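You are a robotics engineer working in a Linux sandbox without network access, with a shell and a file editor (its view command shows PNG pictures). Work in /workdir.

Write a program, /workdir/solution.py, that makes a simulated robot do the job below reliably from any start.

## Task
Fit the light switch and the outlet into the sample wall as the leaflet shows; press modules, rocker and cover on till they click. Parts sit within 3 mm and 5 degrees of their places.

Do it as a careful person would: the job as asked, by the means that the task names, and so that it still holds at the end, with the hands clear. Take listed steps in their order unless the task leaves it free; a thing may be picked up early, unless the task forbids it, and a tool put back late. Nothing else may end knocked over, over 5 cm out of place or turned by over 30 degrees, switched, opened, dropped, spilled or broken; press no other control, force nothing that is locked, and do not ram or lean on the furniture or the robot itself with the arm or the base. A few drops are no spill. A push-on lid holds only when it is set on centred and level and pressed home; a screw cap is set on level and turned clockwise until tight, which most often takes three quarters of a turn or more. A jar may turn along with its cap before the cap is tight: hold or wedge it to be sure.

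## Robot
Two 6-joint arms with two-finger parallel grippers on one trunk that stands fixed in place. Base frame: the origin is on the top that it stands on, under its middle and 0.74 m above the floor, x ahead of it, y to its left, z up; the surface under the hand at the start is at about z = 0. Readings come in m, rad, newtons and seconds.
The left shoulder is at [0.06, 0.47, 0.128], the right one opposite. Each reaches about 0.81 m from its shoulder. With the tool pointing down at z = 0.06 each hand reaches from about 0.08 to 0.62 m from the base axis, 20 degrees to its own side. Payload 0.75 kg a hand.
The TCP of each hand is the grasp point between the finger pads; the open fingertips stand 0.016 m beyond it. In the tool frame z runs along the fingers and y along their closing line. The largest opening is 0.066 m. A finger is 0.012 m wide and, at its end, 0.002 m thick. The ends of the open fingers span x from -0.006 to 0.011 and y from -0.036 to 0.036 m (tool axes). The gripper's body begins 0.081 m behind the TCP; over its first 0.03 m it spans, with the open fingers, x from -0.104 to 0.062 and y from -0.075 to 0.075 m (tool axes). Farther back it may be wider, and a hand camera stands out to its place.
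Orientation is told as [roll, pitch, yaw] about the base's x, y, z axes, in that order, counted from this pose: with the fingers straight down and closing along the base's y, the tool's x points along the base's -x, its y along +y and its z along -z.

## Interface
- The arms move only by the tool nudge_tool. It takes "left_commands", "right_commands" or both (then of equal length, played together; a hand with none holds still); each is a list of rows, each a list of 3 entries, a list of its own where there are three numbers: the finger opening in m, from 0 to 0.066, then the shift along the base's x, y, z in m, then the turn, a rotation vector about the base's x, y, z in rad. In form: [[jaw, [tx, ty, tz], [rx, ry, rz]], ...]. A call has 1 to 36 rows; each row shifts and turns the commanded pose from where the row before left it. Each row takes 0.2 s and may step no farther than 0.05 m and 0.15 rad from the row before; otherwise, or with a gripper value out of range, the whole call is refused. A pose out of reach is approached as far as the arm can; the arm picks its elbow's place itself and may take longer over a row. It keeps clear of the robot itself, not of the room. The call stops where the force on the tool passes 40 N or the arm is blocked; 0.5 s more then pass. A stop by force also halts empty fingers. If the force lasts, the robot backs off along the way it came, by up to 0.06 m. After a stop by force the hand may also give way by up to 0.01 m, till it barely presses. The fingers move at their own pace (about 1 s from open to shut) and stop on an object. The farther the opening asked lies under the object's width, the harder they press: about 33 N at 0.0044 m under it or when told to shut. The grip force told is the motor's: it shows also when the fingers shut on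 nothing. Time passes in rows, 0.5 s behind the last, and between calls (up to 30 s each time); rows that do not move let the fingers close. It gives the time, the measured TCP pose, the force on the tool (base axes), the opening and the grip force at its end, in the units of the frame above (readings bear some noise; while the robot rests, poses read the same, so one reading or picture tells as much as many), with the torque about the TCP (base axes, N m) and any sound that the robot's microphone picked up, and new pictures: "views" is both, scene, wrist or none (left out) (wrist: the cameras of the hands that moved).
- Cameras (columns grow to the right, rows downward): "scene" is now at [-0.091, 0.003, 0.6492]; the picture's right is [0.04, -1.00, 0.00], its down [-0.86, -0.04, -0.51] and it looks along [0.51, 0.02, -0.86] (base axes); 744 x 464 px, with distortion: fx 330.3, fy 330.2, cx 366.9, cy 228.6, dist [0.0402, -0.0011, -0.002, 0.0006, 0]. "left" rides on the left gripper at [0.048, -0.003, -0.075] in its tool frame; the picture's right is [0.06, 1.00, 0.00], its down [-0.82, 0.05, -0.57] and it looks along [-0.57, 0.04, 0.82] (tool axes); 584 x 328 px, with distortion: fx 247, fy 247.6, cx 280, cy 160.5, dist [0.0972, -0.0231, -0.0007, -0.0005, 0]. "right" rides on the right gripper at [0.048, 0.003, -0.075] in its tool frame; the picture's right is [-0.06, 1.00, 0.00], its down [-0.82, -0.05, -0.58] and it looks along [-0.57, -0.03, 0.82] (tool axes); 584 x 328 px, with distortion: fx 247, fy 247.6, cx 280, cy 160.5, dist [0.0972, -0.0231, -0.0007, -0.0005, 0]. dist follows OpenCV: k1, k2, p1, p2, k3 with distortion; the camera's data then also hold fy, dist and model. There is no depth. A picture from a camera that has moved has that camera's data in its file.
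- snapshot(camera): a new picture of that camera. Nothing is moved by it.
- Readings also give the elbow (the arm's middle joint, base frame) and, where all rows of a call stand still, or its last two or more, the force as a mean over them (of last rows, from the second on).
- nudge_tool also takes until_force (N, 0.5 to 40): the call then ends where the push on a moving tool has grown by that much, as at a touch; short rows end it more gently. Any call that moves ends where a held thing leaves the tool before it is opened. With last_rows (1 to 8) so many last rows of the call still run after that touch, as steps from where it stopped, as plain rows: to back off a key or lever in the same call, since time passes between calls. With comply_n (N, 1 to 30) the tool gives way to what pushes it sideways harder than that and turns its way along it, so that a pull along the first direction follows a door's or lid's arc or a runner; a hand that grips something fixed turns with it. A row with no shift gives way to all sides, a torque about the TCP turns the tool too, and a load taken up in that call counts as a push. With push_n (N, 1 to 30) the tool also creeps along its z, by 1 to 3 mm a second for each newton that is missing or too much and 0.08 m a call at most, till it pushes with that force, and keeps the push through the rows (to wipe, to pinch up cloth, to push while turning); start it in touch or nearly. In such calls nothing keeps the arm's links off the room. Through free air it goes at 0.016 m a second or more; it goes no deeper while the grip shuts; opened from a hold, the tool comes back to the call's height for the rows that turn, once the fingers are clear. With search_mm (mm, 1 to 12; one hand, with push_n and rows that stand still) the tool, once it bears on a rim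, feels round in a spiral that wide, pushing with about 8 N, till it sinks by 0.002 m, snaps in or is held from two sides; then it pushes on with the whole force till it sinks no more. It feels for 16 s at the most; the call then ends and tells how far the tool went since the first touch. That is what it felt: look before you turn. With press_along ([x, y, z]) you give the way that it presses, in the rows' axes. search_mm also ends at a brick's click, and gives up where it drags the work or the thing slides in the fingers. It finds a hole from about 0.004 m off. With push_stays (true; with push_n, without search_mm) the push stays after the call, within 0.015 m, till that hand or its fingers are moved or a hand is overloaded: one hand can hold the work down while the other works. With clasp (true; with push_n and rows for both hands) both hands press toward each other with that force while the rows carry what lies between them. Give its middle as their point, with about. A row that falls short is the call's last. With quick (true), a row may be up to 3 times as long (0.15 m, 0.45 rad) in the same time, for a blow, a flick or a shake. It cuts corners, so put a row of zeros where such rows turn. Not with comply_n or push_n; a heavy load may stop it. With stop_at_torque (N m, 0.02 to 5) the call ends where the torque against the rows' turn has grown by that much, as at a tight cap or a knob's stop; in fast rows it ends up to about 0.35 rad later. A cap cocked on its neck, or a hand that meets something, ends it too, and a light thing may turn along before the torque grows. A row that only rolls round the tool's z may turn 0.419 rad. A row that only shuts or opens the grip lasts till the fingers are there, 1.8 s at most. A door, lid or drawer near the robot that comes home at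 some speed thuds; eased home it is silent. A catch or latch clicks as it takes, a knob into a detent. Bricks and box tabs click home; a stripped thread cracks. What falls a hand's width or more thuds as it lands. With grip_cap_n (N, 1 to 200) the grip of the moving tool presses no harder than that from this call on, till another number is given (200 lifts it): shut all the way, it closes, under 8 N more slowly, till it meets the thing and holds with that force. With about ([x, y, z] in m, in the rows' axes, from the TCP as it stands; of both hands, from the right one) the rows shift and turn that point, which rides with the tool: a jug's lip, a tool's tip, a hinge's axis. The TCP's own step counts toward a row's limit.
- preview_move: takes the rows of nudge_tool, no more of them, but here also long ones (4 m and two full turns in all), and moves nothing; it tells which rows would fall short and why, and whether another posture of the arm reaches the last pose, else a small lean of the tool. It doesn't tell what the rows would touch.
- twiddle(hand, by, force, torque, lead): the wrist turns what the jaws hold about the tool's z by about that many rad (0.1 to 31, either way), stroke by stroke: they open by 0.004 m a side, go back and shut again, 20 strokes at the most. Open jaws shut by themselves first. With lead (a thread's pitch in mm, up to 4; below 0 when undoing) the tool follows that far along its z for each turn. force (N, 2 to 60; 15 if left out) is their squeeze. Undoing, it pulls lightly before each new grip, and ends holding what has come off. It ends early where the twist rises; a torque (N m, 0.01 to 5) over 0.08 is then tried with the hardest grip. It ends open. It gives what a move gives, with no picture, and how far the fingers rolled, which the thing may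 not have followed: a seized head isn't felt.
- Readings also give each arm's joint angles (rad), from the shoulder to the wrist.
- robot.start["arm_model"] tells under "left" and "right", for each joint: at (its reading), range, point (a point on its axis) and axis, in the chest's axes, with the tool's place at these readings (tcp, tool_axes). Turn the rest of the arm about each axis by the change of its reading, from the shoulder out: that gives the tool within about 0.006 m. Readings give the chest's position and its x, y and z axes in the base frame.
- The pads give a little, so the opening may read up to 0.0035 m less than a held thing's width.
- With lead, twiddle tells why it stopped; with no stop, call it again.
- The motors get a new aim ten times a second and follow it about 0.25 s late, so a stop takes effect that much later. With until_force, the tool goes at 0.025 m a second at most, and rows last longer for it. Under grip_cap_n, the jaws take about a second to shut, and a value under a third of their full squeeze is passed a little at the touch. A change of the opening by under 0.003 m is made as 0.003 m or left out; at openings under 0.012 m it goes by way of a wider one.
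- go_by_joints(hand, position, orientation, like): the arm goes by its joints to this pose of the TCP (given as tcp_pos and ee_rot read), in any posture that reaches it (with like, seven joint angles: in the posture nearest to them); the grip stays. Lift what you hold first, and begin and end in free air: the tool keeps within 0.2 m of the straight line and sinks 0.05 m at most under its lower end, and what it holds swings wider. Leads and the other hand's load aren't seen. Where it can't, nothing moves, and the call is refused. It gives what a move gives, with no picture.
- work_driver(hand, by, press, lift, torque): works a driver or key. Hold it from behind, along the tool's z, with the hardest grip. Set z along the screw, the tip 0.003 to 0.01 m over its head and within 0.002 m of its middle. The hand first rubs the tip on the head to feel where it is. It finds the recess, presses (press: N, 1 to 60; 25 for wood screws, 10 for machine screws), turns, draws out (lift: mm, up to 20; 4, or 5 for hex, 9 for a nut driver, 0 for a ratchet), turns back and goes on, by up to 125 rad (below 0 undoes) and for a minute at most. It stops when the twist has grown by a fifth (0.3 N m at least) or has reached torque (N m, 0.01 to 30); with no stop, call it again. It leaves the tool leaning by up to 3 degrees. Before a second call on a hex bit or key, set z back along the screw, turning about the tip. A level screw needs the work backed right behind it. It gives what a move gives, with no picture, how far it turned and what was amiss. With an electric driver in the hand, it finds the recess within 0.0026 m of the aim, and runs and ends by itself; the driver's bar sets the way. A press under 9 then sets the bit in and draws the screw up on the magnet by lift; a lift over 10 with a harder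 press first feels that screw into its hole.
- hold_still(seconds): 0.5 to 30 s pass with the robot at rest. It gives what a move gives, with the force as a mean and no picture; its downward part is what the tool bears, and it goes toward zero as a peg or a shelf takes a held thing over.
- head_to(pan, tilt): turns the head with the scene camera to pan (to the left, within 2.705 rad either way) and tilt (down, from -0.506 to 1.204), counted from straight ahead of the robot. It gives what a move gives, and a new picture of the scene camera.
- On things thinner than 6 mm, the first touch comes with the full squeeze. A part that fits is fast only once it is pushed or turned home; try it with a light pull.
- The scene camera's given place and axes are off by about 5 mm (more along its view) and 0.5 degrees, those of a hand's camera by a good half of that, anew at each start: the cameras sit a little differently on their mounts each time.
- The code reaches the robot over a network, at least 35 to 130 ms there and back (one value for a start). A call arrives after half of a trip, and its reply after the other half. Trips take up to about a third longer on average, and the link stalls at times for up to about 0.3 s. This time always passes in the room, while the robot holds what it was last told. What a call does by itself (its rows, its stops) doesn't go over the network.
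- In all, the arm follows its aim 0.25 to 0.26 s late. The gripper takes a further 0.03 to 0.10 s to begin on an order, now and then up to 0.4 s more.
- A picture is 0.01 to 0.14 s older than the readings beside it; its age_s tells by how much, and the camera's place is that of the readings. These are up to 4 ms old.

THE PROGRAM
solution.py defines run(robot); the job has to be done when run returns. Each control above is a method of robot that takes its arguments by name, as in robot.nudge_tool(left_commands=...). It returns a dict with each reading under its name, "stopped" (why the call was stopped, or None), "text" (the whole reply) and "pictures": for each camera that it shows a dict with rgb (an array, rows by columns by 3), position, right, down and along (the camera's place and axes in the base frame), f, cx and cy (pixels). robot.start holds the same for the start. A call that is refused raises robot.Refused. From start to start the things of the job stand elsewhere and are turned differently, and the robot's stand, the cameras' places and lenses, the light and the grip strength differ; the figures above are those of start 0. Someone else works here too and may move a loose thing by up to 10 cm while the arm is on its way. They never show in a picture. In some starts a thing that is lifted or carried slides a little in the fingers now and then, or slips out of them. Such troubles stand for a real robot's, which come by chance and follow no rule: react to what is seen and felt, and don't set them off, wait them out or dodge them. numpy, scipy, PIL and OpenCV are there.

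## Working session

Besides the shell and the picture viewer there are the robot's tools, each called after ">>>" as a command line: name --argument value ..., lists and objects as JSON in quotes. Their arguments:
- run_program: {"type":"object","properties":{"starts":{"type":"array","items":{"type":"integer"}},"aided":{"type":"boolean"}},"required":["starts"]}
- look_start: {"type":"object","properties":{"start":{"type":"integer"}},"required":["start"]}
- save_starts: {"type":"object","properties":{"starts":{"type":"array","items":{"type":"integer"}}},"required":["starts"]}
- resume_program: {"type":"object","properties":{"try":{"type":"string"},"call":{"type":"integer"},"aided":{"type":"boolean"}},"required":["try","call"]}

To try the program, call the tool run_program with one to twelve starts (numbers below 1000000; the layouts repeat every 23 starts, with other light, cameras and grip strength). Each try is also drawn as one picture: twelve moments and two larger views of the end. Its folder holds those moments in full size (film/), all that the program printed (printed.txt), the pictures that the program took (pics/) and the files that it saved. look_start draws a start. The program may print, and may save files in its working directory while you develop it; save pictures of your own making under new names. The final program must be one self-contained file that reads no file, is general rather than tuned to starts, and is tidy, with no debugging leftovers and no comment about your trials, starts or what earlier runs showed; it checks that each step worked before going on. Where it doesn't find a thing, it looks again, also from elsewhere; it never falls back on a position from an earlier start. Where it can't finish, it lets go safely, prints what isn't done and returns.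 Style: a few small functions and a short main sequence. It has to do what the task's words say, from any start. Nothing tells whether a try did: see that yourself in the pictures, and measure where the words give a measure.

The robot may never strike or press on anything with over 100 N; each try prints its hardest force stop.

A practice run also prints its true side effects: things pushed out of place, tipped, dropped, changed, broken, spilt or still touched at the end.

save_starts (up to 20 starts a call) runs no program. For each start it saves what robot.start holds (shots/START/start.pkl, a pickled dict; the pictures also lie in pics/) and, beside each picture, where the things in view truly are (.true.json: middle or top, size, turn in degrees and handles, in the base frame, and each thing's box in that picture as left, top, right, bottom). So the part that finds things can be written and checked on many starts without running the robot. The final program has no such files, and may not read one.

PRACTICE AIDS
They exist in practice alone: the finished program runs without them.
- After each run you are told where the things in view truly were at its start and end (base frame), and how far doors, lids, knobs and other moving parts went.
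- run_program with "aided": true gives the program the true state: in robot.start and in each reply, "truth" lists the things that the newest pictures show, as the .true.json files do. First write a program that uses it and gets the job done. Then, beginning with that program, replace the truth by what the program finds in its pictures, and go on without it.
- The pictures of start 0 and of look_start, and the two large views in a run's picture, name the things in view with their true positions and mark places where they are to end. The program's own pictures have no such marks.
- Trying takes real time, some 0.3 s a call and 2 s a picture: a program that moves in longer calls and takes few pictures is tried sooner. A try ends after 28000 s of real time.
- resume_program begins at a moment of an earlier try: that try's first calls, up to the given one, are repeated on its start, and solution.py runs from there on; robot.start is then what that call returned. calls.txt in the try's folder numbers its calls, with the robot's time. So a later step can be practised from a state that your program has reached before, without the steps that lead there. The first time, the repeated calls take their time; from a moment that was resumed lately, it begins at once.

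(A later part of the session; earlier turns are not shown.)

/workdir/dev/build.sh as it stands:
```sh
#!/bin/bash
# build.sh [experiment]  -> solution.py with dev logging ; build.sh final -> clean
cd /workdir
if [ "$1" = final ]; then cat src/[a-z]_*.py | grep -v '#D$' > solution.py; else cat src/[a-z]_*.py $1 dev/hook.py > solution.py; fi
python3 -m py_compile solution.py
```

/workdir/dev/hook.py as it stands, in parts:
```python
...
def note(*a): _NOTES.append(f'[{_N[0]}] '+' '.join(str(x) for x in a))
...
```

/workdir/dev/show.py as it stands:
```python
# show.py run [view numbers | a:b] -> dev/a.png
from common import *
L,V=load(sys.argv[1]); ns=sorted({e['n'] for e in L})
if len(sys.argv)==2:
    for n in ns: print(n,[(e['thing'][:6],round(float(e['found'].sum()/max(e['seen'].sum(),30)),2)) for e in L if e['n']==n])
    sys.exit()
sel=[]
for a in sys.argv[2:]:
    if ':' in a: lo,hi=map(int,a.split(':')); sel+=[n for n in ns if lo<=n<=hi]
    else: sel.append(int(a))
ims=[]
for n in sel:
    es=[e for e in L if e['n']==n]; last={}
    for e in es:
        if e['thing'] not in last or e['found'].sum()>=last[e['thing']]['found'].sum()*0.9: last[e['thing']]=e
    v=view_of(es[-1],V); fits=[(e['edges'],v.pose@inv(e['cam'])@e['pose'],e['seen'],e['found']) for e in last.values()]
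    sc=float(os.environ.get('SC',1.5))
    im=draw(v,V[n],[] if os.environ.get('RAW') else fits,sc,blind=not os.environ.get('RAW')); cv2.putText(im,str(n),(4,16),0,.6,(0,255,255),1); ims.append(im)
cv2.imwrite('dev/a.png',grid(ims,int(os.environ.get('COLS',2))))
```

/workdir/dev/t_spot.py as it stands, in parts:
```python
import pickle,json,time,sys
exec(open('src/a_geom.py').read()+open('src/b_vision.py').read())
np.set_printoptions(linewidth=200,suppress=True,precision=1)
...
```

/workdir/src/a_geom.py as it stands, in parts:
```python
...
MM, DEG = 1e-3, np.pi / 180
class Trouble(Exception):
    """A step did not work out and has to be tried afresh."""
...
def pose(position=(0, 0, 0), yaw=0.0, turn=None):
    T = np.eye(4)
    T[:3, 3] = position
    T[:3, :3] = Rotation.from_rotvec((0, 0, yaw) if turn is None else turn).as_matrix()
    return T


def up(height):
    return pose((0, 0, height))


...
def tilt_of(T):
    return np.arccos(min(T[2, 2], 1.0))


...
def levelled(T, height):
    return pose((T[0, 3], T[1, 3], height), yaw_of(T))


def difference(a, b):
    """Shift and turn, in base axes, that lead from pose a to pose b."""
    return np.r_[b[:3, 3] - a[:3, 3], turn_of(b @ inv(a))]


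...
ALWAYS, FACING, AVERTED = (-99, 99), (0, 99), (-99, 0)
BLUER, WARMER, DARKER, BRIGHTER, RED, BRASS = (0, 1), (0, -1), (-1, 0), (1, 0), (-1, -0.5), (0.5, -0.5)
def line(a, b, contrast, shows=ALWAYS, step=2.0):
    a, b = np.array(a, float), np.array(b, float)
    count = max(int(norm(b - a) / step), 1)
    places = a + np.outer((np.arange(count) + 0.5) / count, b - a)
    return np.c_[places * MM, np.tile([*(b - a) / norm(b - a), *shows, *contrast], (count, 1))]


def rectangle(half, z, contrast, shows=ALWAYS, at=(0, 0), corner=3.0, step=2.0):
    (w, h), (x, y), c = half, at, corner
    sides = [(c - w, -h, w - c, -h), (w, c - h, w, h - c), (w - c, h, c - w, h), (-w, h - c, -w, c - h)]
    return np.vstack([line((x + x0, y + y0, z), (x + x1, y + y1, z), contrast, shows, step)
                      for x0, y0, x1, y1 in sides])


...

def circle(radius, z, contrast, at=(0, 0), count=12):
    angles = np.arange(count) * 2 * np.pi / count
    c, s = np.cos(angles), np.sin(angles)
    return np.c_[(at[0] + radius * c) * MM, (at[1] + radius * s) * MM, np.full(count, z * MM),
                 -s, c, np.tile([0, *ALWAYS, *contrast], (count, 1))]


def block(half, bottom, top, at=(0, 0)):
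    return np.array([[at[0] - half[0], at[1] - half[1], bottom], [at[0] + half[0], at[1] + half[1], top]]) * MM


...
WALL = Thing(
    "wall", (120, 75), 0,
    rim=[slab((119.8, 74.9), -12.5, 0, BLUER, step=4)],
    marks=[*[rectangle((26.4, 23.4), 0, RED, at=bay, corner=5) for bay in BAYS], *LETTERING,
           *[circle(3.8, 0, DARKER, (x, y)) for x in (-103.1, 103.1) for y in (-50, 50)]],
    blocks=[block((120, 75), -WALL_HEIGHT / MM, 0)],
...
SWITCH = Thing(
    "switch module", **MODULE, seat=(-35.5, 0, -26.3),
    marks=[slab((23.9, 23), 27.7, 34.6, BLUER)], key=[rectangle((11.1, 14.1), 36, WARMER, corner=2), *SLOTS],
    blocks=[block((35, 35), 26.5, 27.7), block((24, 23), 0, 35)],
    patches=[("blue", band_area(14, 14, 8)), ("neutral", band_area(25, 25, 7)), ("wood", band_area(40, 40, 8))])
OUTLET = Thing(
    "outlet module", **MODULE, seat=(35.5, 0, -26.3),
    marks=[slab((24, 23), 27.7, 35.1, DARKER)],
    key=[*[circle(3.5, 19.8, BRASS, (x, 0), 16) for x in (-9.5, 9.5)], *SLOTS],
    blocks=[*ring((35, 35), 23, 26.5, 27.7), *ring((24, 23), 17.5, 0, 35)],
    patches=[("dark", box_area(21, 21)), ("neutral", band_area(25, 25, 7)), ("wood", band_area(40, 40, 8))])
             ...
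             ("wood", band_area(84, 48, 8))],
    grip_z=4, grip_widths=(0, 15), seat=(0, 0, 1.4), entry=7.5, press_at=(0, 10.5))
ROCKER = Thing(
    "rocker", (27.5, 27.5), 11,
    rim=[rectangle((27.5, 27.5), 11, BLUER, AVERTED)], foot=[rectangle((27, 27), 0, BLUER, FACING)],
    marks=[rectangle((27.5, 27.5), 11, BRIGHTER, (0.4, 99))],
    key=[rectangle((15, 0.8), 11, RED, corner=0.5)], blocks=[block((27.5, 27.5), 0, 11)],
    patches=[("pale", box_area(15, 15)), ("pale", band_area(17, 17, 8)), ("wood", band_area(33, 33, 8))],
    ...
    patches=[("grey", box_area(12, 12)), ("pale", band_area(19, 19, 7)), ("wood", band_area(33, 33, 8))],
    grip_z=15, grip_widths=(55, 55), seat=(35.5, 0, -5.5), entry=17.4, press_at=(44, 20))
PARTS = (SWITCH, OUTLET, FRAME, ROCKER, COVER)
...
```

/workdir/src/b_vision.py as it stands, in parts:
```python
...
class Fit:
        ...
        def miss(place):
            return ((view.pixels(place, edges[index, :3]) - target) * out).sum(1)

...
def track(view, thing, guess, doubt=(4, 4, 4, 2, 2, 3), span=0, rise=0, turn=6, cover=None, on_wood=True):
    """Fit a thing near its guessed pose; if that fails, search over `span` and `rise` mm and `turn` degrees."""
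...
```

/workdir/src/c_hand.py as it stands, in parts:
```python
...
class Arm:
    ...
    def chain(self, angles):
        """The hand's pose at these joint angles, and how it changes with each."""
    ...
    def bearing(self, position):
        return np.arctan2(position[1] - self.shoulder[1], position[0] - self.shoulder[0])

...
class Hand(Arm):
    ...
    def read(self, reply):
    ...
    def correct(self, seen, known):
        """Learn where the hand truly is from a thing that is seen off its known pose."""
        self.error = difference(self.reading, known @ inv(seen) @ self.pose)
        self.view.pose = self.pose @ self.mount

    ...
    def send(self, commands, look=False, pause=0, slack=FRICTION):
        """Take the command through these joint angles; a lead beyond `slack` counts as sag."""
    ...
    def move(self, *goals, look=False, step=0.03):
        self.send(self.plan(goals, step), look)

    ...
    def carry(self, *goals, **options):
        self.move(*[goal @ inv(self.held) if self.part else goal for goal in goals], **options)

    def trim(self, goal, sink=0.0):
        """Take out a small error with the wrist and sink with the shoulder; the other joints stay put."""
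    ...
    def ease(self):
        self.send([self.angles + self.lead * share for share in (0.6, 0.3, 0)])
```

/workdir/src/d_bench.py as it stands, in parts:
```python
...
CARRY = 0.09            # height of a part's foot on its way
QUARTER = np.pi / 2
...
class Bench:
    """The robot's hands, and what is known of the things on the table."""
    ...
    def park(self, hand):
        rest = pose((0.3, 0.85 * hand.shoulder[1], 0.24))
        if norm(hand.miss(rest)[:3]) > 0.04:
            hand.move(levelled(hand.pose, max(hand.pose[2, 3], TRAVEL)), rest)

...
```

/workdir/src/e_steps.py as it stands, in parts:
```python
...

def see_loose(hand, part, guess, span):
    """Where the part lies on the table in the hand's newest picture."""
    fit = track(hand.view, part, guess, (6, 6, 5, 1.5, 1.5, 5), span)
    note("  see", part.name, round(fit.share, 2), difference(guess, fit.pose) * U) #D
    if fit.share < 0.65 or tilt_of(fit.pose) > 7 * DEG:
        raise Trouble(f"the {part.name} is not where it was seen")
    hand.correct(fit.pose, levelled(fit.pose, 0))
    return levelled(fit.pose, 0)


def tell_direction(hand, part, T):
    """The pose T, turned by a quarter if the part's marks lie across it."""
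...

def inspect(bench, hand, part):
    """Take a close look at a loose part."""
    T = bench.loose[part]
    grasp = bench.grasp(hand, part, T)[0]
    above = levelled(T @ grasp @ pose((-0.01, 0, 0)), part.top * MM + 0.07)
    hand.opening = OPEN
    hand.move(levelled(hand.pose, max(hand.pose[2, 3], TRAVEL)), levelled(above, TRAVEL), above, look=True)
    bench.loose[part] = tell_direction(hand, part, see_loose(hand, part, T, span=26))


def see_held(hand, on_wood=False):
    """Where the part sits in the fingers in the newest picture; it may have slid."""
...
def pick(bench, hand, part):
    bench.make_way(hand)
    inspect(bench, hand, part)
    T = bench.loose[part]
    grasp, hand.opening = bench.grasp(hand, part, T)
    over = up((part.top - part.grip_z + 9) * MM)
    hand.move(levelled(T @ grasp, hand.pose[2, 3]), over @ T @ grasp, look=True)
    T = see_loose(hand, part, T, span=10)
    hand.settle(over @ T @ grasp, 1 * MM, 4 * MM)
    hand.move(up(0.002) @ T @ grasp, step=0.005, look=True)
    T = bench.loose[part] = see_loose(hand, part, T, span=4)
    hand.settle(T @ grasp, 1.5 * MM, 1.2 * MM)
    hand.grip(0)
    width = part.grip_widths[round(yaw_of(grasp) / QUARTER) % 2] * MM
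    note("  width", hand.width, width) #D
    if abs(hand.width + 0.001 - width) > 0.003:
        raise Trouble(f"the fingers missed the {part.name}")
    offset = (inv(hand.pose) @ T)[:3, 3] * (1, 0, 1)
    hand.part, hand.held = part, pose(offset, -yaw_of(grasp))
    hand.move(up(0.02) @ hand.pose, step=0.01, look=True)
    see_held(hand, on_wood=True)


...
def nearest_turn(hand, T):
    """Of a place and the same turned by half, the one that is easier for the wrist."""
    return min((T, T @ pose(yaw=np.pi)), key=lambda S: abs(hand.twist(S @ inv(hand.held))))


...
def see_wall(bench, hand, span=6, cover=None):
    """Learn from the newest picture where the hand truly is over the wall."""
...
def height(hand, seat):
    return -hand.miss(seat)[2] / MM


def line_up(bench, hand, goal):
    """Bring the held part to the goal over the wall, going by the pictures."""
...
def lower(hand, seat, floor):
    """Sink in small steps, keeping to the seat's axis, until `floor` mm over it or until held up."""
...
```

```bash
cd /workdir && python3 - <<'E'
p='src/a_geom.py'; s=open(p).read()
s=s.replace('''def circle(radius''','''def trough(half, top, valley, contrast, shows):
    """Outline of a square top that dips to a valley along x."""
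    h, near_top = half, top - (top - valley) * 3 / half
    sides = [((3 - h, -h, top), (h - 3, -h, top)), ((h, 3 - h, near_top), (h, 0, valley)),
             ((h, 0, valley), (h, h - 3, near_top))]
    return np.vstack([line(*np.multiply(ends, (s, s, 1)), contrast, shows) for s in (1, -1) for ends in sides])


def circle(radius''')
s=s.replace('''    rim=[rectangle((27.5, 27.5), 11, BLUER, AVERTED)], foot=[rectangle((27, 27), 0, BLUER, FACING)],
    marks=[rectangle((27.5, 27.5), 11, BRIGHTER, (0.4, 99))],
    key=[rectangle((15, 0.8), 11, RED, corner=0.5)], blocks=[block((27.5, 27.5), 0, 11)],''',
'''    rim=[trough(27.5, 11, 9.05, BLUER, AVERTED)], foot=[rectangle((27.5, 27.5), 0, BLUER, FACING)],
    marks=[trough(27.5, 11, 9.05, BRIGHTER, (0.4, 99))],
    key=[rectangle((15.1, 0.8), 9.6, RED, corner=0.5)], blocks=[block((27.5, 27.5), 0, 9.5)],''')
s=s.replace("seat=(-35.5, 0, -26.3)","seat=(-35.5, 0, -26.1)").replace("seat=(35.5, 0, -26.3)","seat=(35.5, 0, -26.1)").replace("seat=(0, 0, 1.4), entry=7.5","seat=(0, 0, 1.8), entry=7.5").replace("seat=(35.5, 0, -5.5), entry=17.4","seat=(35.5, 0, -6), entry=17.4")
open(p,'w').write(s)
p='src/e_steps.py'; s=open(p).read()
a=s.index('def see_loose'); b=s.index('def inspect')
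s=s[:a]+'''def see_loose(bench, hand, part, span, turns=(0,)):
    """Where the part lies on the table in the hand's newest picture, turned by one of the turns."""
    guess = bench.loose[part]
    fits = [track(hand.view, part, guess @ pose(yaw=turn), (6, 6, 5, 1.5, 1.5, 5), span, cover=(WALL, bench.wall))
            for turn in turns]
    count = sum(map(len, part.key))
    fit = max(fits, key=lambda f: f.share + key_share(f, count))
    note("  see", part.name, [(round(float(f.share), 2), round(float(key_share(f, count)), 2)) for f in fits], difference(guess, fit.pose) * U) #D
    if fit.share < 0.65 or tilt_of(fit.pose) > 7 * DEG:
        raise Trouble(f"the {part.name} is not where it was seen")
    if any(key_share(fit, count) - key_share(f, count) < 0.3 for f in fits if f is not fit):
        raise Trouble(f"the marks on the {part.name} are not clear")
    hand.correct(fit.pose, levelled(fit.pose, 0))
    bench.loose[part] = levelled(fit.pose, 0)
    return bench.loose[part]


def key_share(fit, count):
    return fit.found[-count:].sum() / max(fit.seen[-count:].sum(), 8)


'''+s[b:]
s=s.replace("    bench.loose[part] = tell_direction(hand, part, see_loose(hand, part, T, span=26))","    see_loose(bench, hand, part, 26, (0, QUARTER) if part.key else (0,))")
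s=s.replace("T = see_loose(hand, part, T, span=10)","T = see_loose(bench, hand, part, 10)").replace("T = bench.loose[part] = see_loose(hand, part, T, span=4)","T = see_loose(bench, hand, part, 4)")
open(p,'w').write(s)
E
cat > dev/exp4.py <<'E'

_insert=insert
def insert(bench, hand):
    part=hand.part
    if part in (SWITCH,OUTLET): return _insert(bench,hand)
    seat = nearest_turn(hand, bench.seat(part))
    hand.carry(levelled(hand.cargo, CARRY)); hand.error = hand.wall_error
    hand.carry(levelled(seat, CARRY), look=True); see_held(hand); see_wall(bench, hand, span=12)
    hand.carry(up((part.entry + 6) * MM) @ seat, step=0.006)
    for k in range(5):
        aim=seat@pose((1.3*MM*np.cos(k*1.257+.3),1.3*MM*np.sin(k*1.257+.3),0))
        line_up(bench,hand,up((part.entry+4)*MM)@aim)
        lower(hand,aim,part.entry-3)
        a=hand.miss(seat)*U; t=hand.reply['clock']
        r=hand.robot.nudge_tool(**{hand.side+'_commands':[[hand.opening,[0,0,0],[0,0,0]]]*2},push_n=6,search_mm=3,views='wrist')
        hand.read(r)
        h0=hand.held.copy()
        note('SEARCH',part.name,a,'->',hand.miss(seat)*U,r[hand.side+'_force'],round(r['clock']-t,1),[l for l in r['text'].split('\n') if 'touch' in l or 'felt' in l or 'search' in l.lower()],r['stopped'])
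        see_held(hand)
        for _ in range(8):
            if height(hand,seat)>part.entry+3: break
            hand.trim(hand.cargo,sink=-4*MM)
        note('   lifted',_,hand.miss(seat)*U)
        hand.ease()
    return _insert(bench,hand)
E
dev/build.sh dev/exp4.py
```

```text
(no output)
```

>>> run_program --starts '[1,5]'

```text
start 1: the program crashed; ended at 364 s after 267 calls; force stops 0; side effects: none; picture: runs/015_start1/film.png
truly, at the start (base frame, m): double frame middle [0.043, 0.188, 0.005], turned -143.0 degrees; switch module middle [0.338, 0.203, 0.018], turned -140.0 degrees; outlet module middle [0.3, -0.301, 0.018], turned 10.0 degrees; switch rocker middle [0.192, -0.261, 0.005], turned 109.0 degrees; outlet cover middle [0.407, -0.367, 0.01], turned -48.0 degrees; switch and outlet leaflet middle [0.565, -0.036, 0.133], turned -91.0 degrees
truly, at the end (base frame, m): double frame middle [0.148, -0.008, 0.005], turned -95.0 degrees; switch module middle [0.3, -0.015, 0.044], turned 90.0 degrees; outlet module middle [0.3, -0.085, 0.044], turned 90.0 degrees; switch rocker middle [0.192, -0.261, 0.005], turned 109.0 degrees; outlet cover middle [0.407, -0.367, 0.01], turned -48.0 degrees; switch and outlet leaflet middle [0.565, -0.036, 0.133], turned -91.0 degrees
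TROUBLE the wall is not seen from the hand
Traceback (most recent call last):
  File "solution.py", line 1061, in run
    fit_part(bench, part)
    ~~~~~~~~^^^^^^^^^^^^^
  File "solution.py", line 1016, in fit_part
    seat = insert(bench, hand)
  File "solution.py", line 1082, in insert
    line_up(bench,hand,up((part.entry+4)*MM)@aim)
    ~~~~~~~^^^^^^^^^^^^^^^^^^^^^^^^^^^^^^^^^^^^^^
  File "solution.py", line 951, in line_up
    see_wall(bench, hand)
    ~~~~~~~~^^^^^^^^^^^^^
  File "solution.py", line 928, in see_wall
    raise Trouble("the wall is not seen from the hand")
<run_path>.Trouble: the wall is not seen from the hand

During handling of the above exception, another exception occurred:

Traceback (most recent call last):
  File "solution.py", line 1115, in run
    try: _run(robot)
         ~~~~^^^^^^^
  File "solution.py", line 1065, in run
    clear_hands(bench)
    ~~~~~~~~~~~^^^^^^^
  File "solution.py", line 1040, in clear_hands
    put_down(bench, hand, bench.relay_place(hand.part))
    ~~~~~~~~^^^^^^^^^^^^^^^^^^^^^^^^^^^^^^^^^^^^^^^^^^^
  File "solution.py", line 895, in put_down
    hand.carry(levelled(hand.cargo, CARRY), up(CARRY) @ place, up(0.015) @ place)
    ~~~~~~~~~~^^^^^^^^^^^^^^^^^^^^^^^^^^^^^^^^^^^^^^^^^^^^^^^^^^^^^^^^^^^^^^^^^^^
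  File "solution.py", line 639, in carry
    self.move(*[goal @ inv(self.held) if self.part else goal for goal in goals], **options)
    ~~~~~~~~~^^^^^^^^^^^^^^^^^^^^^^^^^^^^^^^^^^^^^^^^^^^^^^^^^^^^^^^^^^^^^^^^^^^^^^^^^^^^^^
  File "solution.py", line 625, in move
    self.send(self.plan(goals, step), look)
    ~~~~~~~~~^^^^^^^^^^^^^^^^^^^^^^^^^^^^^^
  File "solution.py", line 606, in send
    raise Stopped(self.reply["stopped"])
<run_path>.Stopped: stopped in row 9 (right hand): the held thing left the tool; the commanded pose is now the measured one

start 5: the program ran to its end; ended at 2483 s after 1964 calls; force stops 2, the hardest at 81 N; side effects: none; picture: runs/015_start5/film.png
truly, at the start (base frame, m): double frame middle [0.287, 0.42, 0.005], turned -1.0 degrees; switch module middle [0.167, 0.042, 0.018], turned 84.0 degrees; outlet module middle [0.39, -0.223, 0.018], turned -123.0 degrees; switch rocker middle [0.101, -0.135, 0.005], turned -98.0 degrees; outlet cover middle [0.266, -0.222, 0.01], turned 87.0 degrees; switch and outlet leaflet middle [0.532, 0.136, 0.133], turned -101.0 degrees; new cartridge middle [0.25, -0.49, 0.032], turned -90.0 degrees
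truly, at the end (base frame, m): double frame middle [0.3, 0.1, 0.059], turned -90.0 degrees; outlet module middle [0.3, 0.064, 0.044], turned -90.0 degrees; switch rocker middle [0.3, 0.135, 0.064], turned -90.0 degrees; outlet cover middle [0.156, -0.013, 0.01], turned 90.0 degrees; new cartridge middle [0.25, -0.49, 0.032], turned -90.0 degrees; switch and outlet leaflet middle [0.532, 0.136, 0.133], turned -101.0 degrees; mixer tap leaflet middle [0.559, -0.7, 0.133], turned -90.0 degrees
TROUBLE the outlet module is not where it was seen
TROUBLE the rocker does not go into its opening
TROUBLE stopped in row 1 (left hand): the force on the tool passed its limit at 40 N (the readings are from after the stop); the commanded pose is now the measured one
TROUBLE the cover does not go into its opening
TROUBLE the cover does not go into its opening
TROUBLE the cover does not go into its opening
['switch module', 'outlet module', 'frame', 'rocker']
```

```bash
cd /workdir; for s in 1 5; do echo == $s; grep -e SEARCH -e TROUBLE -e '!!' -e CAUGHT -e FITTED -e DROP runs/015_start$s/notes.txt | cut -c1-330 | head -34; done
```

```text
== 1
[12]   !! left snap None 107.8
[13] FITTED switch module True
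[19]   !! right snap None 162.8
[20] FITTED outlet module True
[30]   !! right None stopped in row 2 (right hand): it sank and bears again, or is held from two sides; the commanded pose is now the measured one 245.0
[31] SEARCH frame [ 0.02 -0.76 -3.91  0.81 -0.19 -0.12] -> [ 0.52 -0.35  1.41 -1.48 -0.46  0.45] [4.5, 7.1, 4.5] 14.5 ['the right tool went since the first touch: [-0.0001, -0.001, -0.0049]'] stopped in row 2 (right hand): it sank and bears again, or is held from two sides; the commanded pose is now the measured one
[36] SEARCH frame [ 0.7   0.33 -2.73  1.12 -1.01 -0.  ] -> [ 0.92  0.   -0.37  0.26 -0.41 -0.51] [1.9, -0.4, 6.4] 17.3 ['the right tool went since the first touch: [-0.0007, -0.0002, -0.0016]'] None
[38]   !! right None stopped in row 2 (right hand): it sank and bears again, or is held from two sides; the commanded pose is now the measured one 323.1
[39] SEARCH frame [-0.08  0.85 -8.72  0.39 -0.26 -0.05] -> [ 1.15  0.22 -0.18 -1.62 -0.06 -1.17] [4.3, 8.0, 3.8] 11.9 ['the right tool went since the first touch: [-0.001, 0.0002, -0.008]'] stopped in row 2 (right hand): it sank and bears again, or is held from two sides; the commanded pose is now the measured one
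[40]   !! right None stopped in row 2 (right hand): it sank and bears again, or is held from two sides; the commanded pose is now the measured one 348.3
[41] SEARCH frame [-1.25  0.37 -5.99  1.05 -0.42  0.09] -> [-0.41 -0.38  0.17 -0.04  1.7   0.27] [0.9, 2.8, 0.9] 5.0 ['the right tool went since the first touch: [-0.0017, 0.0, -0.0059]'] stopped in row 2 (right hand): it sank and bears again, or is held from two sides; the commanded pose is now the measured one
[42] TROUBLE the wall is not seen from the hand
[42]   !! right None stopped in row 9 (right hand): the held thing left the tool; the commanded pose is now the measured one 364.2
== 5
[12]   !! left snap None 72.0
[13] FITTED switch module True
[19] TROUBLE the outlet module is not where it was seen
[29]   !! left snap None 179.9
[30] FITTED outlet module True
[36]   !! left None stopped in row 2 (left hand): it sank and bears again, or is held from two sides; the commanded pose is now the measured one 232.8
[37] SEARCH frame [-0.32  0.73 -7.87 -0.68  0.01 -0.  ] -> [ 0.95 -0.48  0.82  0.3  -0.21  0.29] [0.3, -1.0, 2.0] 8.1 ['the left tool went since the first touch: [-0.0013, 0.0017, -0.0085]'] stopped in row 2 (left hand): it sank and bears again, or is held from two sides; the commanded pose is now the measured one
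[38]   !! left None stopped in row 2 (left hand): it sank and bears again, or is held from two sides; the commanded pose is now the measured one 260.3
[39] SEARCH frame [-1.5   1.08 -8.04 -0.91 -0.84 -0.14] -> [ 0.47 -0.49  0.17 -1.14 -0.73 -0.2 ] [-2.0, 3.2, -1.7] 10.3 ['the left tool went since the first touch: [-0.0021, 0.0015, -0.0083]'] stopped in row 2 (left hand): it sank and bears again, or is held from two sides; the commanded pose is now the measured one
[41] SEARCH frame [-0.78 -0.64 -7.03 -0.44 -0.4  -0.26] -> [-1.77  0.39 -5.75 -1.99 -0.43 -0.5 ] [1.3, 7.3, 5.9] 16.8 ['the left tool went since the first touch: [0.0008, -0.0012, -0.0013]'] None
[46] SEARCH frame [-0.27 -0.29 -2.86 -0.06 -0.36 -0.1 ] -> [-0.05  0.43  0.17 -1.06  0.46  0.71] [3.7, 8.0, 5.7] 17.5 ['the left tool went since the first touch: [-0.0005, -0.0009, 0.0002]'] None
[48]   !! left None stopped in row 2 (left hand): it sank and bears again, or is held from two sides; the commanded pose is now the measured one 387.7
[49] SEARCH frame [ 0.91  1.7  -7.89 -0.1   0.26 -0.37] -> [ 0.01 -0.09 -1.18 -0.39  0.55 -0.5 ] [-1.3, 3.3, -0.6] 13.3 ['the left tool went since the first touch: [0.0005, 0.0018, -0.0068]'] stopped in row 2 (left hand): it sank and bears again, or is held from two sides; the commanded pose is now the measured one
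[52] CAUGHT frame [-1.08 -0.41 -5.1  -0.4  -0.66  0.02]
[54] FITTED frame False
[65] SEARCH rocker [ 0.28 -1.49 -4.7   0.04 -0.31 -0.09] -> [ 0.31 -0.49 -4.98  0.86 -0.12  0.78] [1.1, 4.7, 6.6] 16.8 ['the left tool went since the first touch: [-0.0004, -0.0007, 0.0004]'] None
[67]   !! left None stopped in row 2 (left hand): the force on the tool passed its limit at 81 N (the readings are from after the stop); the commanded pose is now the measured one 582.1
[68] SEARCH rocker [ 1.1  -0.15 -7.13  0.04 -0.83 -0.05] -> [-2.33  2.74 -8.82 -0.12 -0.76  0.54] [4.0, -5.4, 4.7] 9.9 ['the left tool went since the first touch: [0.0034, -0.0026, 0.0016]'] stopped in row 2 (left hand): the force on the tool passed its limit at 81 N (the readings are from after the stop); the commanded pose is 
[70] SEARCH rocker [ 0.06  1.98 -8.8  -0.42 -0.09  0.19] -> [-0.16 -0.76 -7.99  0.79  0.99 -1.92] [3.4, -3.5, 7.0] 16.8 ['the left tool went since the first touch: [-0.0002, 0.0036, -0.0007]'] None
[72] SEARCH rocker [ -0.9    0.97 -10.47   0.02  -0.52  -0.02] -> [ 0.26 -0.75 -8.6   0.28  0.38 -1.08] [9.5, -10.4, 9.0] 16.9 ['the left tool went since the first touch: [-0.0014, 0.0021, -0.0016]'] None
[75] SEARCH rocker [-0.81 -0.76 -8.58 -0.11 -0.69 -0.04] -> [ 0.13 -0.71 -8.33  1.37 -0.48 -0.67] [-1.5, -6.5, 7.8] 16.8 ['the left tool went since the first touch: [-0.0009, 0.0006, -0.0005]'] None
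[77] CAUGHT rocker [-1.56 -0.43 -8.7  -0.54 -0.32 -0.19]
[78] CAUGHT rocker [-0.43  0.62 -8.12 -0.69 -0.78 -0.27]
[79] CAUGHT rocker [ 0.22  0.76 -8.8  -0.83 -0.75  0.22]
[80] CAUGHT rocker [-1.08  0.72 -8.5   0.25 -0.23 -0.13]
[81] CAUGHT rocker [ 0.39 -0.61 -7.8   0.23 -0.4   0.  ]
[82] CAUGHT rocker [-0.13  0.29 -8.74 -0.39  0.52  0.07]
[82] TROUBLE the rocker does not go into its opening
[90] SEARCH rocker [ 0.27 -0.87 -4.58 -0.17 -0.79  0.13] -> [-0.25 -0.69 -5.37 -1.31 -1.64  0.65] [-11.3, 5.8, 10.2] 16.9 ['the left tool went since the first touch: [0.0009, -0.0006, 0.0005]'] None
[92] SEARCH rocker [ 0.71  0.49 -6.53  0.01  0.01 -0.38] -> [-7.59 -1.21 -5.83 -0.34  0.   -0.55] [4.9, -2.4, 4.9] 16.1 ['the left tool went since the first touch: [0.0084, 0.0015, -0.0008]'] None
[95] SEARCH rocker [-0.19  1.42 -5.89 -0.17 -0.23  0.04] -> [ 1.17  0.34 -5.04  1.57 -0.11 -0.91] [-2.9, -2.3, 5.9] 16.9 ['the left tool went since the first touch: [-0.0012, 0.002, -0.0008]'] None
[97]   !! left None stopped in row 2 (left hand): it sank and bears again, or is held from two sides; the commanded pose is now the measured one 985.4
[98] SEARCH rocker [-0.81  1.18 -8.94 -0.08 -0.06  0.51] -> [-0.24  1.57 -8.62 -1.27  0.24  0.84] [0.2, -0.6, 3.3] 11.2 ['the left tool went since the first touch: [-0.0008, -0.0006, -0.0004]'] stopped in row 2 (left hand): it sank and bears again, or is held from two sides; the commanded pose is now the measured one
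[100] SEARCH rocker [-1.57 -0.19 -7.51 -1.06 -0.96  0.06] -> [-1.21 -0.62 -7.86 -1.82 -2.16 -0.23] [-8.4, -1.3, 10.8] 17.0 ['the left tool went since the first touch: [0.0001, 0.0001, 0.0001]'] None
```

```bash
cd /workdir
grep -e check -e "CAUGHT cover" -e "SEARCH cover" runs/015_start5/notes.txt | cut -c1-120|head -24; grep -E '^\[(78|82)\]' runs/015_start5/notes.txt | cut -c1-130; SC=2 COLS=1 python3 dev/show.py 015_start5 54 82; python3 - <<'E'
import cv2
a=cv2.imread('/workdir/dev/a.png'); cv2.imwrite('/workdir/dev/a.png',a)
E
```

```text
[13]   check switch module 0.88 [-0.06 -0.03  0.08 -0.54  0.1   0.68] [0.08 0.08 0.21 0.4  0.36 0.16]
[30]   check outlet module 0.91 [0.11 0.2  0.17 0.87 0.16 0.72] [0.07 0.09 0.19 0.38 0.33 0.16]
[54]   check frame 1.0 [ 0.12 -0.37  0.03  0.08 -0.03  0.77] [0.06 0.05 0.09 0.2  0.12 0.06]
[103]   check rocker 1.0 [ 0.3   0.7   2.21  0.2  -0.28 -0.1 ] [0.11 0.11 0.25 0.51 0.81 0.22]
[104]   check rocker 1.0 [-0.15  0.41  1.02  0.01 -0.22  0.71] [0.11 0.13 0.26 0.5  0.76 0.23]
[115] SEARCH cover [  0.33  -1.06 -12.96  -1.21  -1.01  -0.03] -> [ 0.38 -0.81 -6.51  0.66 -1.13 -1.27] [-12.3, 3.1, 6.8
[117] SEARCH cover [  0.36   1.19 -14.21  -0.56  -0.31   0.04] -> [ 0.38  0.34 -7.84  0.34  0.09 -0.36] [1.0, -1.7, 2.9]
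[119] SEARCH cover [  0.18   0.75 -14.22  -1.1   -0.22   0.02] -> [ 0.3   0.24 -7.65 -0.31  0.18 -0.27] [2.4, -5.1, 3.5]
[122] SEARCH cover [ -0.26   0.34 -13.86  -0.35  -0.81  -0.01] -> [ 0.46  0.03 -7.43  1.08 -0.63 -0.15] [3.7, -8.9, 4.6]
[124] SEARCH cover [  0.08  -0.4  -11.67  -0.87  -0.13  -0.07] -> [-0.17 -0.03 -6.67 -0.74  0.85  0.65] [3.2, -8.8, 8.0]
[126] CAUGHT cover [-0.29 -1.04 -9.51  0.26 -0.39 -0.07]
[128] CAUGHT cover [-0.07  0.01 -7.4   0.45  0.3  -0.14]
[129] CAUGHT cover [ 0.23  0.24 -7.54 -0.08  0.34  0.04]
[130] CAUGHT cover [-0.56  0.24 -7.46  0.09 -0.08 -0.09]
[131] CAUGHT cover [-0.14  0.03 -7.77  0.01  0.07 -0.07]
[132] CAUGHT cover [-0.41  0.17 -7.73 -0.14  0.08 -0.01]
[140] SEARCH cover [ -0.01   0.24 -12.47   0.2    0.33   0.25] -> [-0.08 -0.3  -7.99 -0.07  0.23  0.55] [-1.8, 2.0, 2.1]
[143] SEARCH cover [  0.67  -0.53 -13.92  -0.46  -0.26   0.14] -> [-0.5  -0.2  -5.72 -1.39 -0.28 -0.12] [1.6, -3.9, 2.9]
[145] SEARCH cover [  0.92   0.06 -13.76  -1.33  -0.81   0.25] -> [ 0.4  -0.8  -7.87  0.35  0.07  0.89] [0.9, -2.2, 1.3]
[147] SEARCH cover [ -0.97   0.96 -13.92  -0.15  -0.01   0.02] -> [-0.19 -0.25 -7.88  1.39  0.14  1.57] [0.6, -2.1, 1.4]
[149] SEARCH cover [ -0.32  -0.63 -13.06  -0.85  -0.44   0.1 ] -> [-0.69  0.32 -8.08 -0.95  0.02  0.43] [0.7, 0.6, 1.0] 
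[151] CAUGHT cover [ -0.26   0.55 -12.81   0.05  -0.1   -0.07]
[153] CAUGHT cover [-0.49  0.3  -8.26  0.15 -0.13 -0.06]
[154] CAUGHT cover [ 0.24  0.24 -8.21 -0.25  0.48  0.07]
[78]   held 1.0 [ 0.01 -0.02 -0.16 -0.07  0.32 -0.05] [-5.87  0.03 -1.74]
[78]   wall 0.71 93 [-0.24  0.51 -0.25 -0.23 -0.14 -0.35] [0.13 0.09 0.1  0.14 0.11 0.17]
[78]     off [ 0.12  1.   -0.72 -0.17 -0.27 -0.42]
[78]     settle 8 [-0.4   0.69 -1.81 -0.28 -0.2  -0.01]
[78]     lower [ -0.2    0.11 -13.81  -0.38  -0.2    0.22] [-0.3, 1.6, -0.1]
[78]     lower [  0.03  -0.44 -13.83  -0.56  -0.31   0.23] [-1.9, 3.1, 2.0]
[78]     lower [ -0.47   1.26 -13.46  -0.1    0.02  -0.08] [0.8, -1.4, 2.4]
[78]     lower [ -0.37  -0.66 -10.04  -0.91  -0.31  -0.15] [-1.8, 3.4, 1.0]
[78]     lower [-1.13  0.51 -9.09 -0.68 -0.09 -0.17] [-0.6, 0.6, 2.2]
[78]     lower [-0.72  0.35 -8.87 -0.56 -0.48  0.29] [-3.2, 6.0, 4.5]
[78]     lower [-0.69  0.46 -8.89 -0.56 -0.59  0.24] [-2.8, 6.4, 6.3]
[78]     lower [-0.47  0.62 -8.6  -0.69 -0.66 -0.27] [-1.6, 5.7, 7.5]
[78]     lower [-0.43  0.62 -8.12 -0.69 -0.78 -0.27] [-3.7, 5.2, 10.3]
[78] CAUGHT rocker [-0.43  0.62 -8.12 -0.69 -0.78 -0.27]
[78]     settle 1 [ 0.07 -0.23 -1.35  0.01 -0.43 -0.02]
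[82]   held 1.0 [ 0.04 -0.    0.08  0.06 -0.44 -0.04] [-5.69  0.02 -1.66]
[82]   wall 0.79 120 [ 0.24 -0.24  0.02  0.07  0.07  0.2 ] [0.12 0.07 0.09 0.15 0.11 0.15]
[82]     off [ 0.35 -0.32 -0.03 -0.15  0.58  0.45]
[82]     settle 2 [-0.3   0.06  0.21 -0.16  0.74  0.04]
[82]     lower [ -0.73   0.6  -10.47  -0.04   0.86   0.03] [0.7, -0.4, 2.8]
[82]     lower [-0.03 -0.61 -9.04 -0.39  0.52  0.07] [1.7, -0.7, 4.7]
[82]     lower [-0.03 -0.61 -9.04 -0.39  0.52  0.07] [-3.6, 5.9, 5.8]
[82]     lower [-0.13 -0.51 -8.74 -0.39  0.52  0.07] [-2.3, 4.5, 9.2]
[82] CAUGHT rocker [-0.13  0.29 -8.74 -0.39  0.52  0.07]
[82] TROUBLE the rocker does not go into its opening
```

View /workdir/dev/a.png

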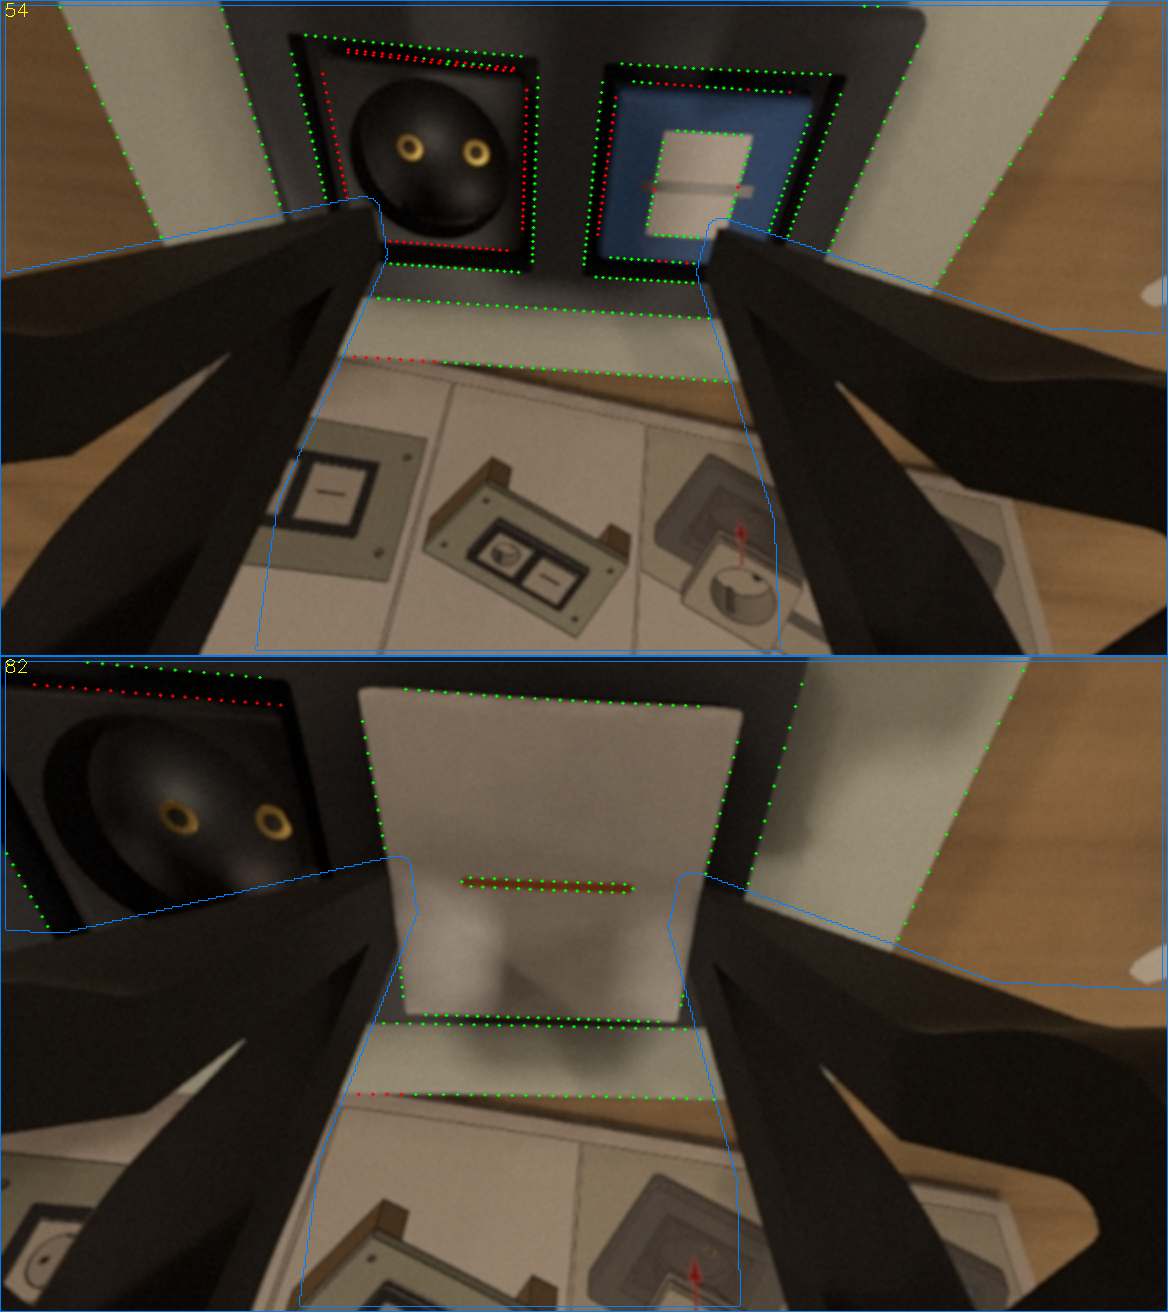

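```bash
cd /workdir && cat > dev/exp5.py <<'E'

def run(robot):
    bench=Bench(robot); out=[]
    hand=bench.hands[0]; bench.park(bench.hands[1])
    hand.move(pose((0.3,0.09,0.13),0.0))
    for j in (3,4,1,0,5):
        hand.ease(); hand.send([],pause=3,slack=np.inf)
        big={0:8,1:14,3:10,4:10,5:14}[j]; rec=[]
        p0=hand.reading.copy(); J=hand.chain(hand.angles)[1][:,j]; c=0
        def meas():
            d=difference(p0,hand.reading)
            return round(float(d[5]/J[5]*1e3 if j==5 else d[:3]@J[:3]/(J[:3]@J[:3])*1e3),1)
        for s in [1]*big+[0]*2+[-1]*(2*big)+[0]*2:
            e=np.zeros(6); e[j]=s*1e-3*(1.5 if j in (0,1,5) else 1); c+=e[j]*1e3
            hand.send([hand.angles+hand.lead+e],slack=np.inf); rec.append((round(float(c),1),meas()))
        note('joint',j,' '.join(f'{a:g}:{b:g}' for a,b in rec))
E
dev/build.sh dev/exp5.py
```

```text
(no output)
```

>>> run_program --starts '[5,1]'

```text
start 5: the program ran to its end; ended at 175 s after 200 calls; force stops 0; side effects: none; picture: runs/016_start5/film.png
truly, at the start (base frame, m): double frame middle [0.287, 0.42, 0.005], turned -1.0 degrees; switch module middle [0.167, 0.042, 0.018], turned 84.0 degrees; outlet module middle [0.39, -0.223, 0.018], turned -123.0 degrees; switch rocker middle [0.101, -0.135, 0.005], turned -98.0 degrees; outlet cover middle [0.266, -0.222, 0.01], turned 87.0 degrees; switch and outlet leaflet middle [0.532, 0.136, 0.133], turned -101.0 degrees; new cartridge middle [0.25, -0.49, 0.032], turned -90.0 degrees
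truly, at the end (base frame, m): double frame middle [0.287, 0.42, 0.005], turned -1.0 degrees; switch module middle [0.167, 0.042, 0.018], turned 84.0 degrees; outlet module middle [0.39, -0.223, 0.018], turned -123.0 degrees; switch rocker middle [0.101, -0.135, 0.005], turned -98.0 degrees; outlet cover middle [0.266, -0.222, 0.01], turned 87.0 degrees; switch and outlet leaflet middle [0.532, 0.136, 0.133], turned -101.0 degrees; new cartridge middle [0.25, -0.49, 0.032], turned -90.0 degrees; mixer tap leaflet middle [0.559, -0.7, 0.133], turned -90.0 degrees

start 1: the program ran to its end; ended at 157 s after 200 calls; force stops 0; side effects: none; picture: runs/016_start1/film.png
truly, at the start (base frame, m): double frame middle [0.043, 0.188, 0.005], turned -143.0 degrees; switch module middle [0.338, 0.203, 0.018], turned -140.0 degrees; outlet module middle [0.3, -0.301, 0.018], turned 10.0 degrees; switch rocker middle [0.192, -0.261, 0.005], turned 109.0 degrees; outlet cover middle [0.407, -0.367, 0.01], turned -48.0 degrees; switch and outlet leaflet middle [0.565, -0.036, 0.133], turned -91.0 degrees
truly, at the end (base frame, m): double frame middle [0.043, 0.188, 0.005], turned -143.0 degrees; switch module middle [0.338, 0.203, 0.018], turned -140.0 degrees; outlet module middle [0.3, -0.301, 0.018], turned 10.0 degrees; switch rocker middle [0.192, -0.261, 0.005], turned 109.0 degrees; outlet cover middle [0.407, -0.367, 0.01], turned -48.0 degrees; switch and outlet leaflet middle [0.565, -0.036, 0.133], turned -91.0 degrees; new cartridge middle [0.25, -0.64, 0.032], turned -90.0 degrees
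```

```bash
cd /workdir && cat runs/016_start*/notes.txt
```

```text
[0] joint 3 1:0.4 2:2.4 3:2.5 4:2.3 5:2.4 6:2.5 7:7.3 8:7.5 9:7.8 10:7.8 10:7.8 10:7.8 9:8.2 8:7.3 7:7.3 6:7.3 5:7.5 4:7 3:7 2:3.8 1:3.4 0:3.4 -1:3.1 -2:3.1 -3:3.1 -4:2.7 -5:2.7 -6:2.5 -7:-1.9 -8:-2.2 -9:-2.6 -10:-2.6 -10:-3.1 -10:-2.8
[0] joint 4 1:0.4 2:0.8 3:1 4:10.3 5:10.5 6:10.5 7:10.6 8:11 9:11 10:11.3 10:11.6 10:12 9:12 8:12.4 7:11.1 6:11.1 5:11.7 4:11.7 3:11.5 2:8.7 1:8.7 0:7.9 -1:7.9 -2:7.6 -3:7.6 -4:0.9 -5:0.9 -6:0.9 -7:1.5 -8:1.5 -9:1.5 -10:-5.2 -10:-5.8 -10:-5.8
[0] joint 1 1.5:-0 3:1.6 4.5:3.8 6:4.2 7.5:3.9 9:4 10.5:4 12:4 13.5:4 15:4.6 16.5:4.6 18:4.6 19.5:5.5 21:5.5 21:5.7 21:5.3 19.5:5.3 18:5.3 16.5:5.3 15:5.5 13.5:5.3 12:5.2 10.5:5.2 9:5.3 7.5:5.1 6:5.1 4.5:4.8 3:3.9 1.5:3.4 0:3.2 -1.5:3 -3:3.2 -4.5:-1.2 -6:-1.4 -7.5:-1.9 -9:-3.1 -10.5:-3.5 -12:-4.6 -13.5:-6.2 -15:-6.6 -16.5:-7.1 -18:-9.8 -19.5:-10.2 -21:-10.7 -21:-11.6 -21:-12.2
[0] joint 0 1.5:-0.1 3:-0.1 4.5:0.1 6:0 7.5:1.3 9:2.3 10.5:5.3 12:5.7 12:5.7 12:5.9 10.5:6.1 9:6 7.5:8.4 6:8.3 4.5:8.3 3:6.9 1.5:4.8 0:2.7 -1.5:1.3 -3:-0.3 -4.5:-1.9 -6:-3.9 -7.5:-5.6 -9:-7.8 -10.5:-9.8 -12:-10.3 -12:-10.3 -12:-10.5
[0] joint 5 1.5:-0 3:-0 4.5:-0 6:-0 7.5:-0 9:-0 10.5:-0 12:4 13.5:4 15:4 16.5:9 18:11 19.5:11 21:11 21:11 21:11 19.5:11 18:11 16.5:11 15:11 13.5:11 12:11 10.5:11 9:11 7.5:12 6:7 4.5:7 3:7 1.5:5 0:4 -1.5:4 -3:2 -4.5:-0 -6:-0 -7.5:-0 -9:-3 -10.5:-3 -12:-7 -13.5:-7 -15:-7 -16.5:-7 -18:-15 -19.5:-15 -21:-19 -21:-20 -21:-20
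[0] real 76 cpu 1
[0] joint 3 1:0.4 2:0.5 3:0.6 4:0.7 5:1.1 6:0.6 7:1 8:10.3 9:10.3 10:10 10:10.4 10:10.2 9:10.3 8:10.3 7:10.2 6:10.2 5:10.6 4:10.3 3:1.8 2:1.5 1:1.9 0:1.9 -1:1.6 -2:1.6 -3:1.3 -4:1.7 -5:-6.6 -6:-6.6 -7:-6.6 -8:-6.6 -9:-6.6 -10:-6.6 -10:-6.6 -10:-6.6
[0] joint 4 1:0.6 2:1.1 3:1.4 4:1.5 5:4.4 6:5 7:6.4 8:9.8 9:15.6 10:18.2 10:18 10:18.1 9:18.1 8:22.3 7:21.9 6:20.5 5:20.2 4:19.8 3:19.8 2:18.9 1:17.7 0:17.1 -1:16.7 -2:4.7 -3:4.7 -4:4.7 -5:4.7 -6:4.7 -7:4.3 -8:-1.4 -9:-1.2 -10:-1.2 -10:-1.6 -10:-1.6
[0] joint 1 1.5:0.5 3:0.7 4.5:5.4 6:6.1 7.5:7 9:7.2 10.5:7.7 12:8.1 13.5:15.3 15:15.5 16.5:16.9 18:17.6 19.5:17.8 21:18.2 21:18.4 21:18.9 19.5:19.3 18:19.6 16.5:19.8 15:20 13.5:19.1 12:19.1 10.5:18.9 9:19.4 7.5:19.4 6:19.1 4.5:19.2 3:19 1.5:18.7 0:18.5 -1.5:18.3 -3:18.1 -4.5:17.6 -6:16.2 -7.5:15.8 -9:15.4 -10.5:14.9 -12:11.3 -13.5:11.1 -15:8.6 -16.5:8.2 -18:7.3 -19.5:6.2 -21:5.7 -21:5 -21:4.6
[0] joint 0 1.5:0 3:0.4 4.5:0.4 6:0.5 7.5:1.9 9:5.3 10.5:5.8 12:9.2 12:9.3 12:9.6 10.5:9.7 9:9.6 7.5:9.3 6:9.1 4.5:9.2 3:9 1.5:8.9 0:8.5 -1.5:5.6 -3:4.7 -4.5:2.4 -6:-0.3 -7.5:-0.4 -9:-3.1 -10.5:-5.2 -12:-5.6 -12:-5.8 -12:-5.8
[0] joint 5 1.5:-1 3:-1 4.5:-1 6:4 7.5:4 9:4 10.5:4 12:4 13.5:10 15:12 16.5:15 18:15 19.5:15 21:17 21:17 21:17 19.5:17 18:19 16.5:20 15:20 13.5:20 12:19 10.5:19 9:19 7.5:17 6:17 4.5:17 3:13 1.5:13 0:13 -1.5:8 -3:5 -4.5:5 -6:3 -7.5:-1 -9:-1 -10.5:-1 -12:-3 -13.5:-3 -15:-4 -16.5:-9 -18:-9 -19.5:-11 -21:-12 -21:-12 -21:-12
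[0] real 84 cpu 1
```

```bash
cd /workdir
cat > dev/exp5.py <<'E'

def run(robot):
    bench=Bench(robot); out=[]
    hand=bench.hands[0]; bench.park(bench.hands[1])
    hand.move(pose((0.3,0.09,0.10),0.0)); hand.ease(); hand.send([],pause=3,slack=np.inf)
    b=hand.bearing(hand.reading[:3,3]); R=pose(yaw=-b)[:3,:3]
    p0=hand.reading.copy()
    def meas(): d=difference(p0,hand.reading); return R@d[:3]*1e3,d[5]*1e3
    for j in (3,4,0,5):
        for prof in ([-12,0],[-20,0],[-30,-10,0],[-20,-20,0]):
            if j in (0,5) and len(prof)>2: continue
            rec=[]; e=np.eye(6)[j]*1e-3; c0=0
            for c in (0,0,0,0,2,2,-2,-2):
                base=hand.angles+hand.lead-c0*e
                hand.send([base+e*(c+p) for p in prof],slack=np.inf); c0=c
                m,y=meas(); rec.append(y if j==5 else m[0 if j==3 else 1])
            hand.send([hand.angles+hand.lead-c0*e],slack=np.inf)
            note('joint',j,prof,np.array(rec),m)
    for k in range(3):
        rec=[]
        for s in [1]*7+[-1]*7:
            e=np.eye(6)[1]*4e-3*s*-np.sign(hand.chain(hand.angles)[1][2,1])
            hand.send([hand.angles+hand.lead+e],slack=np.inf); rec.append(meas()[0])
        note('sink\n',np.array(rec).T)
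E
dev/build.sh dev/exp5.py
```

```text
(no output)
```

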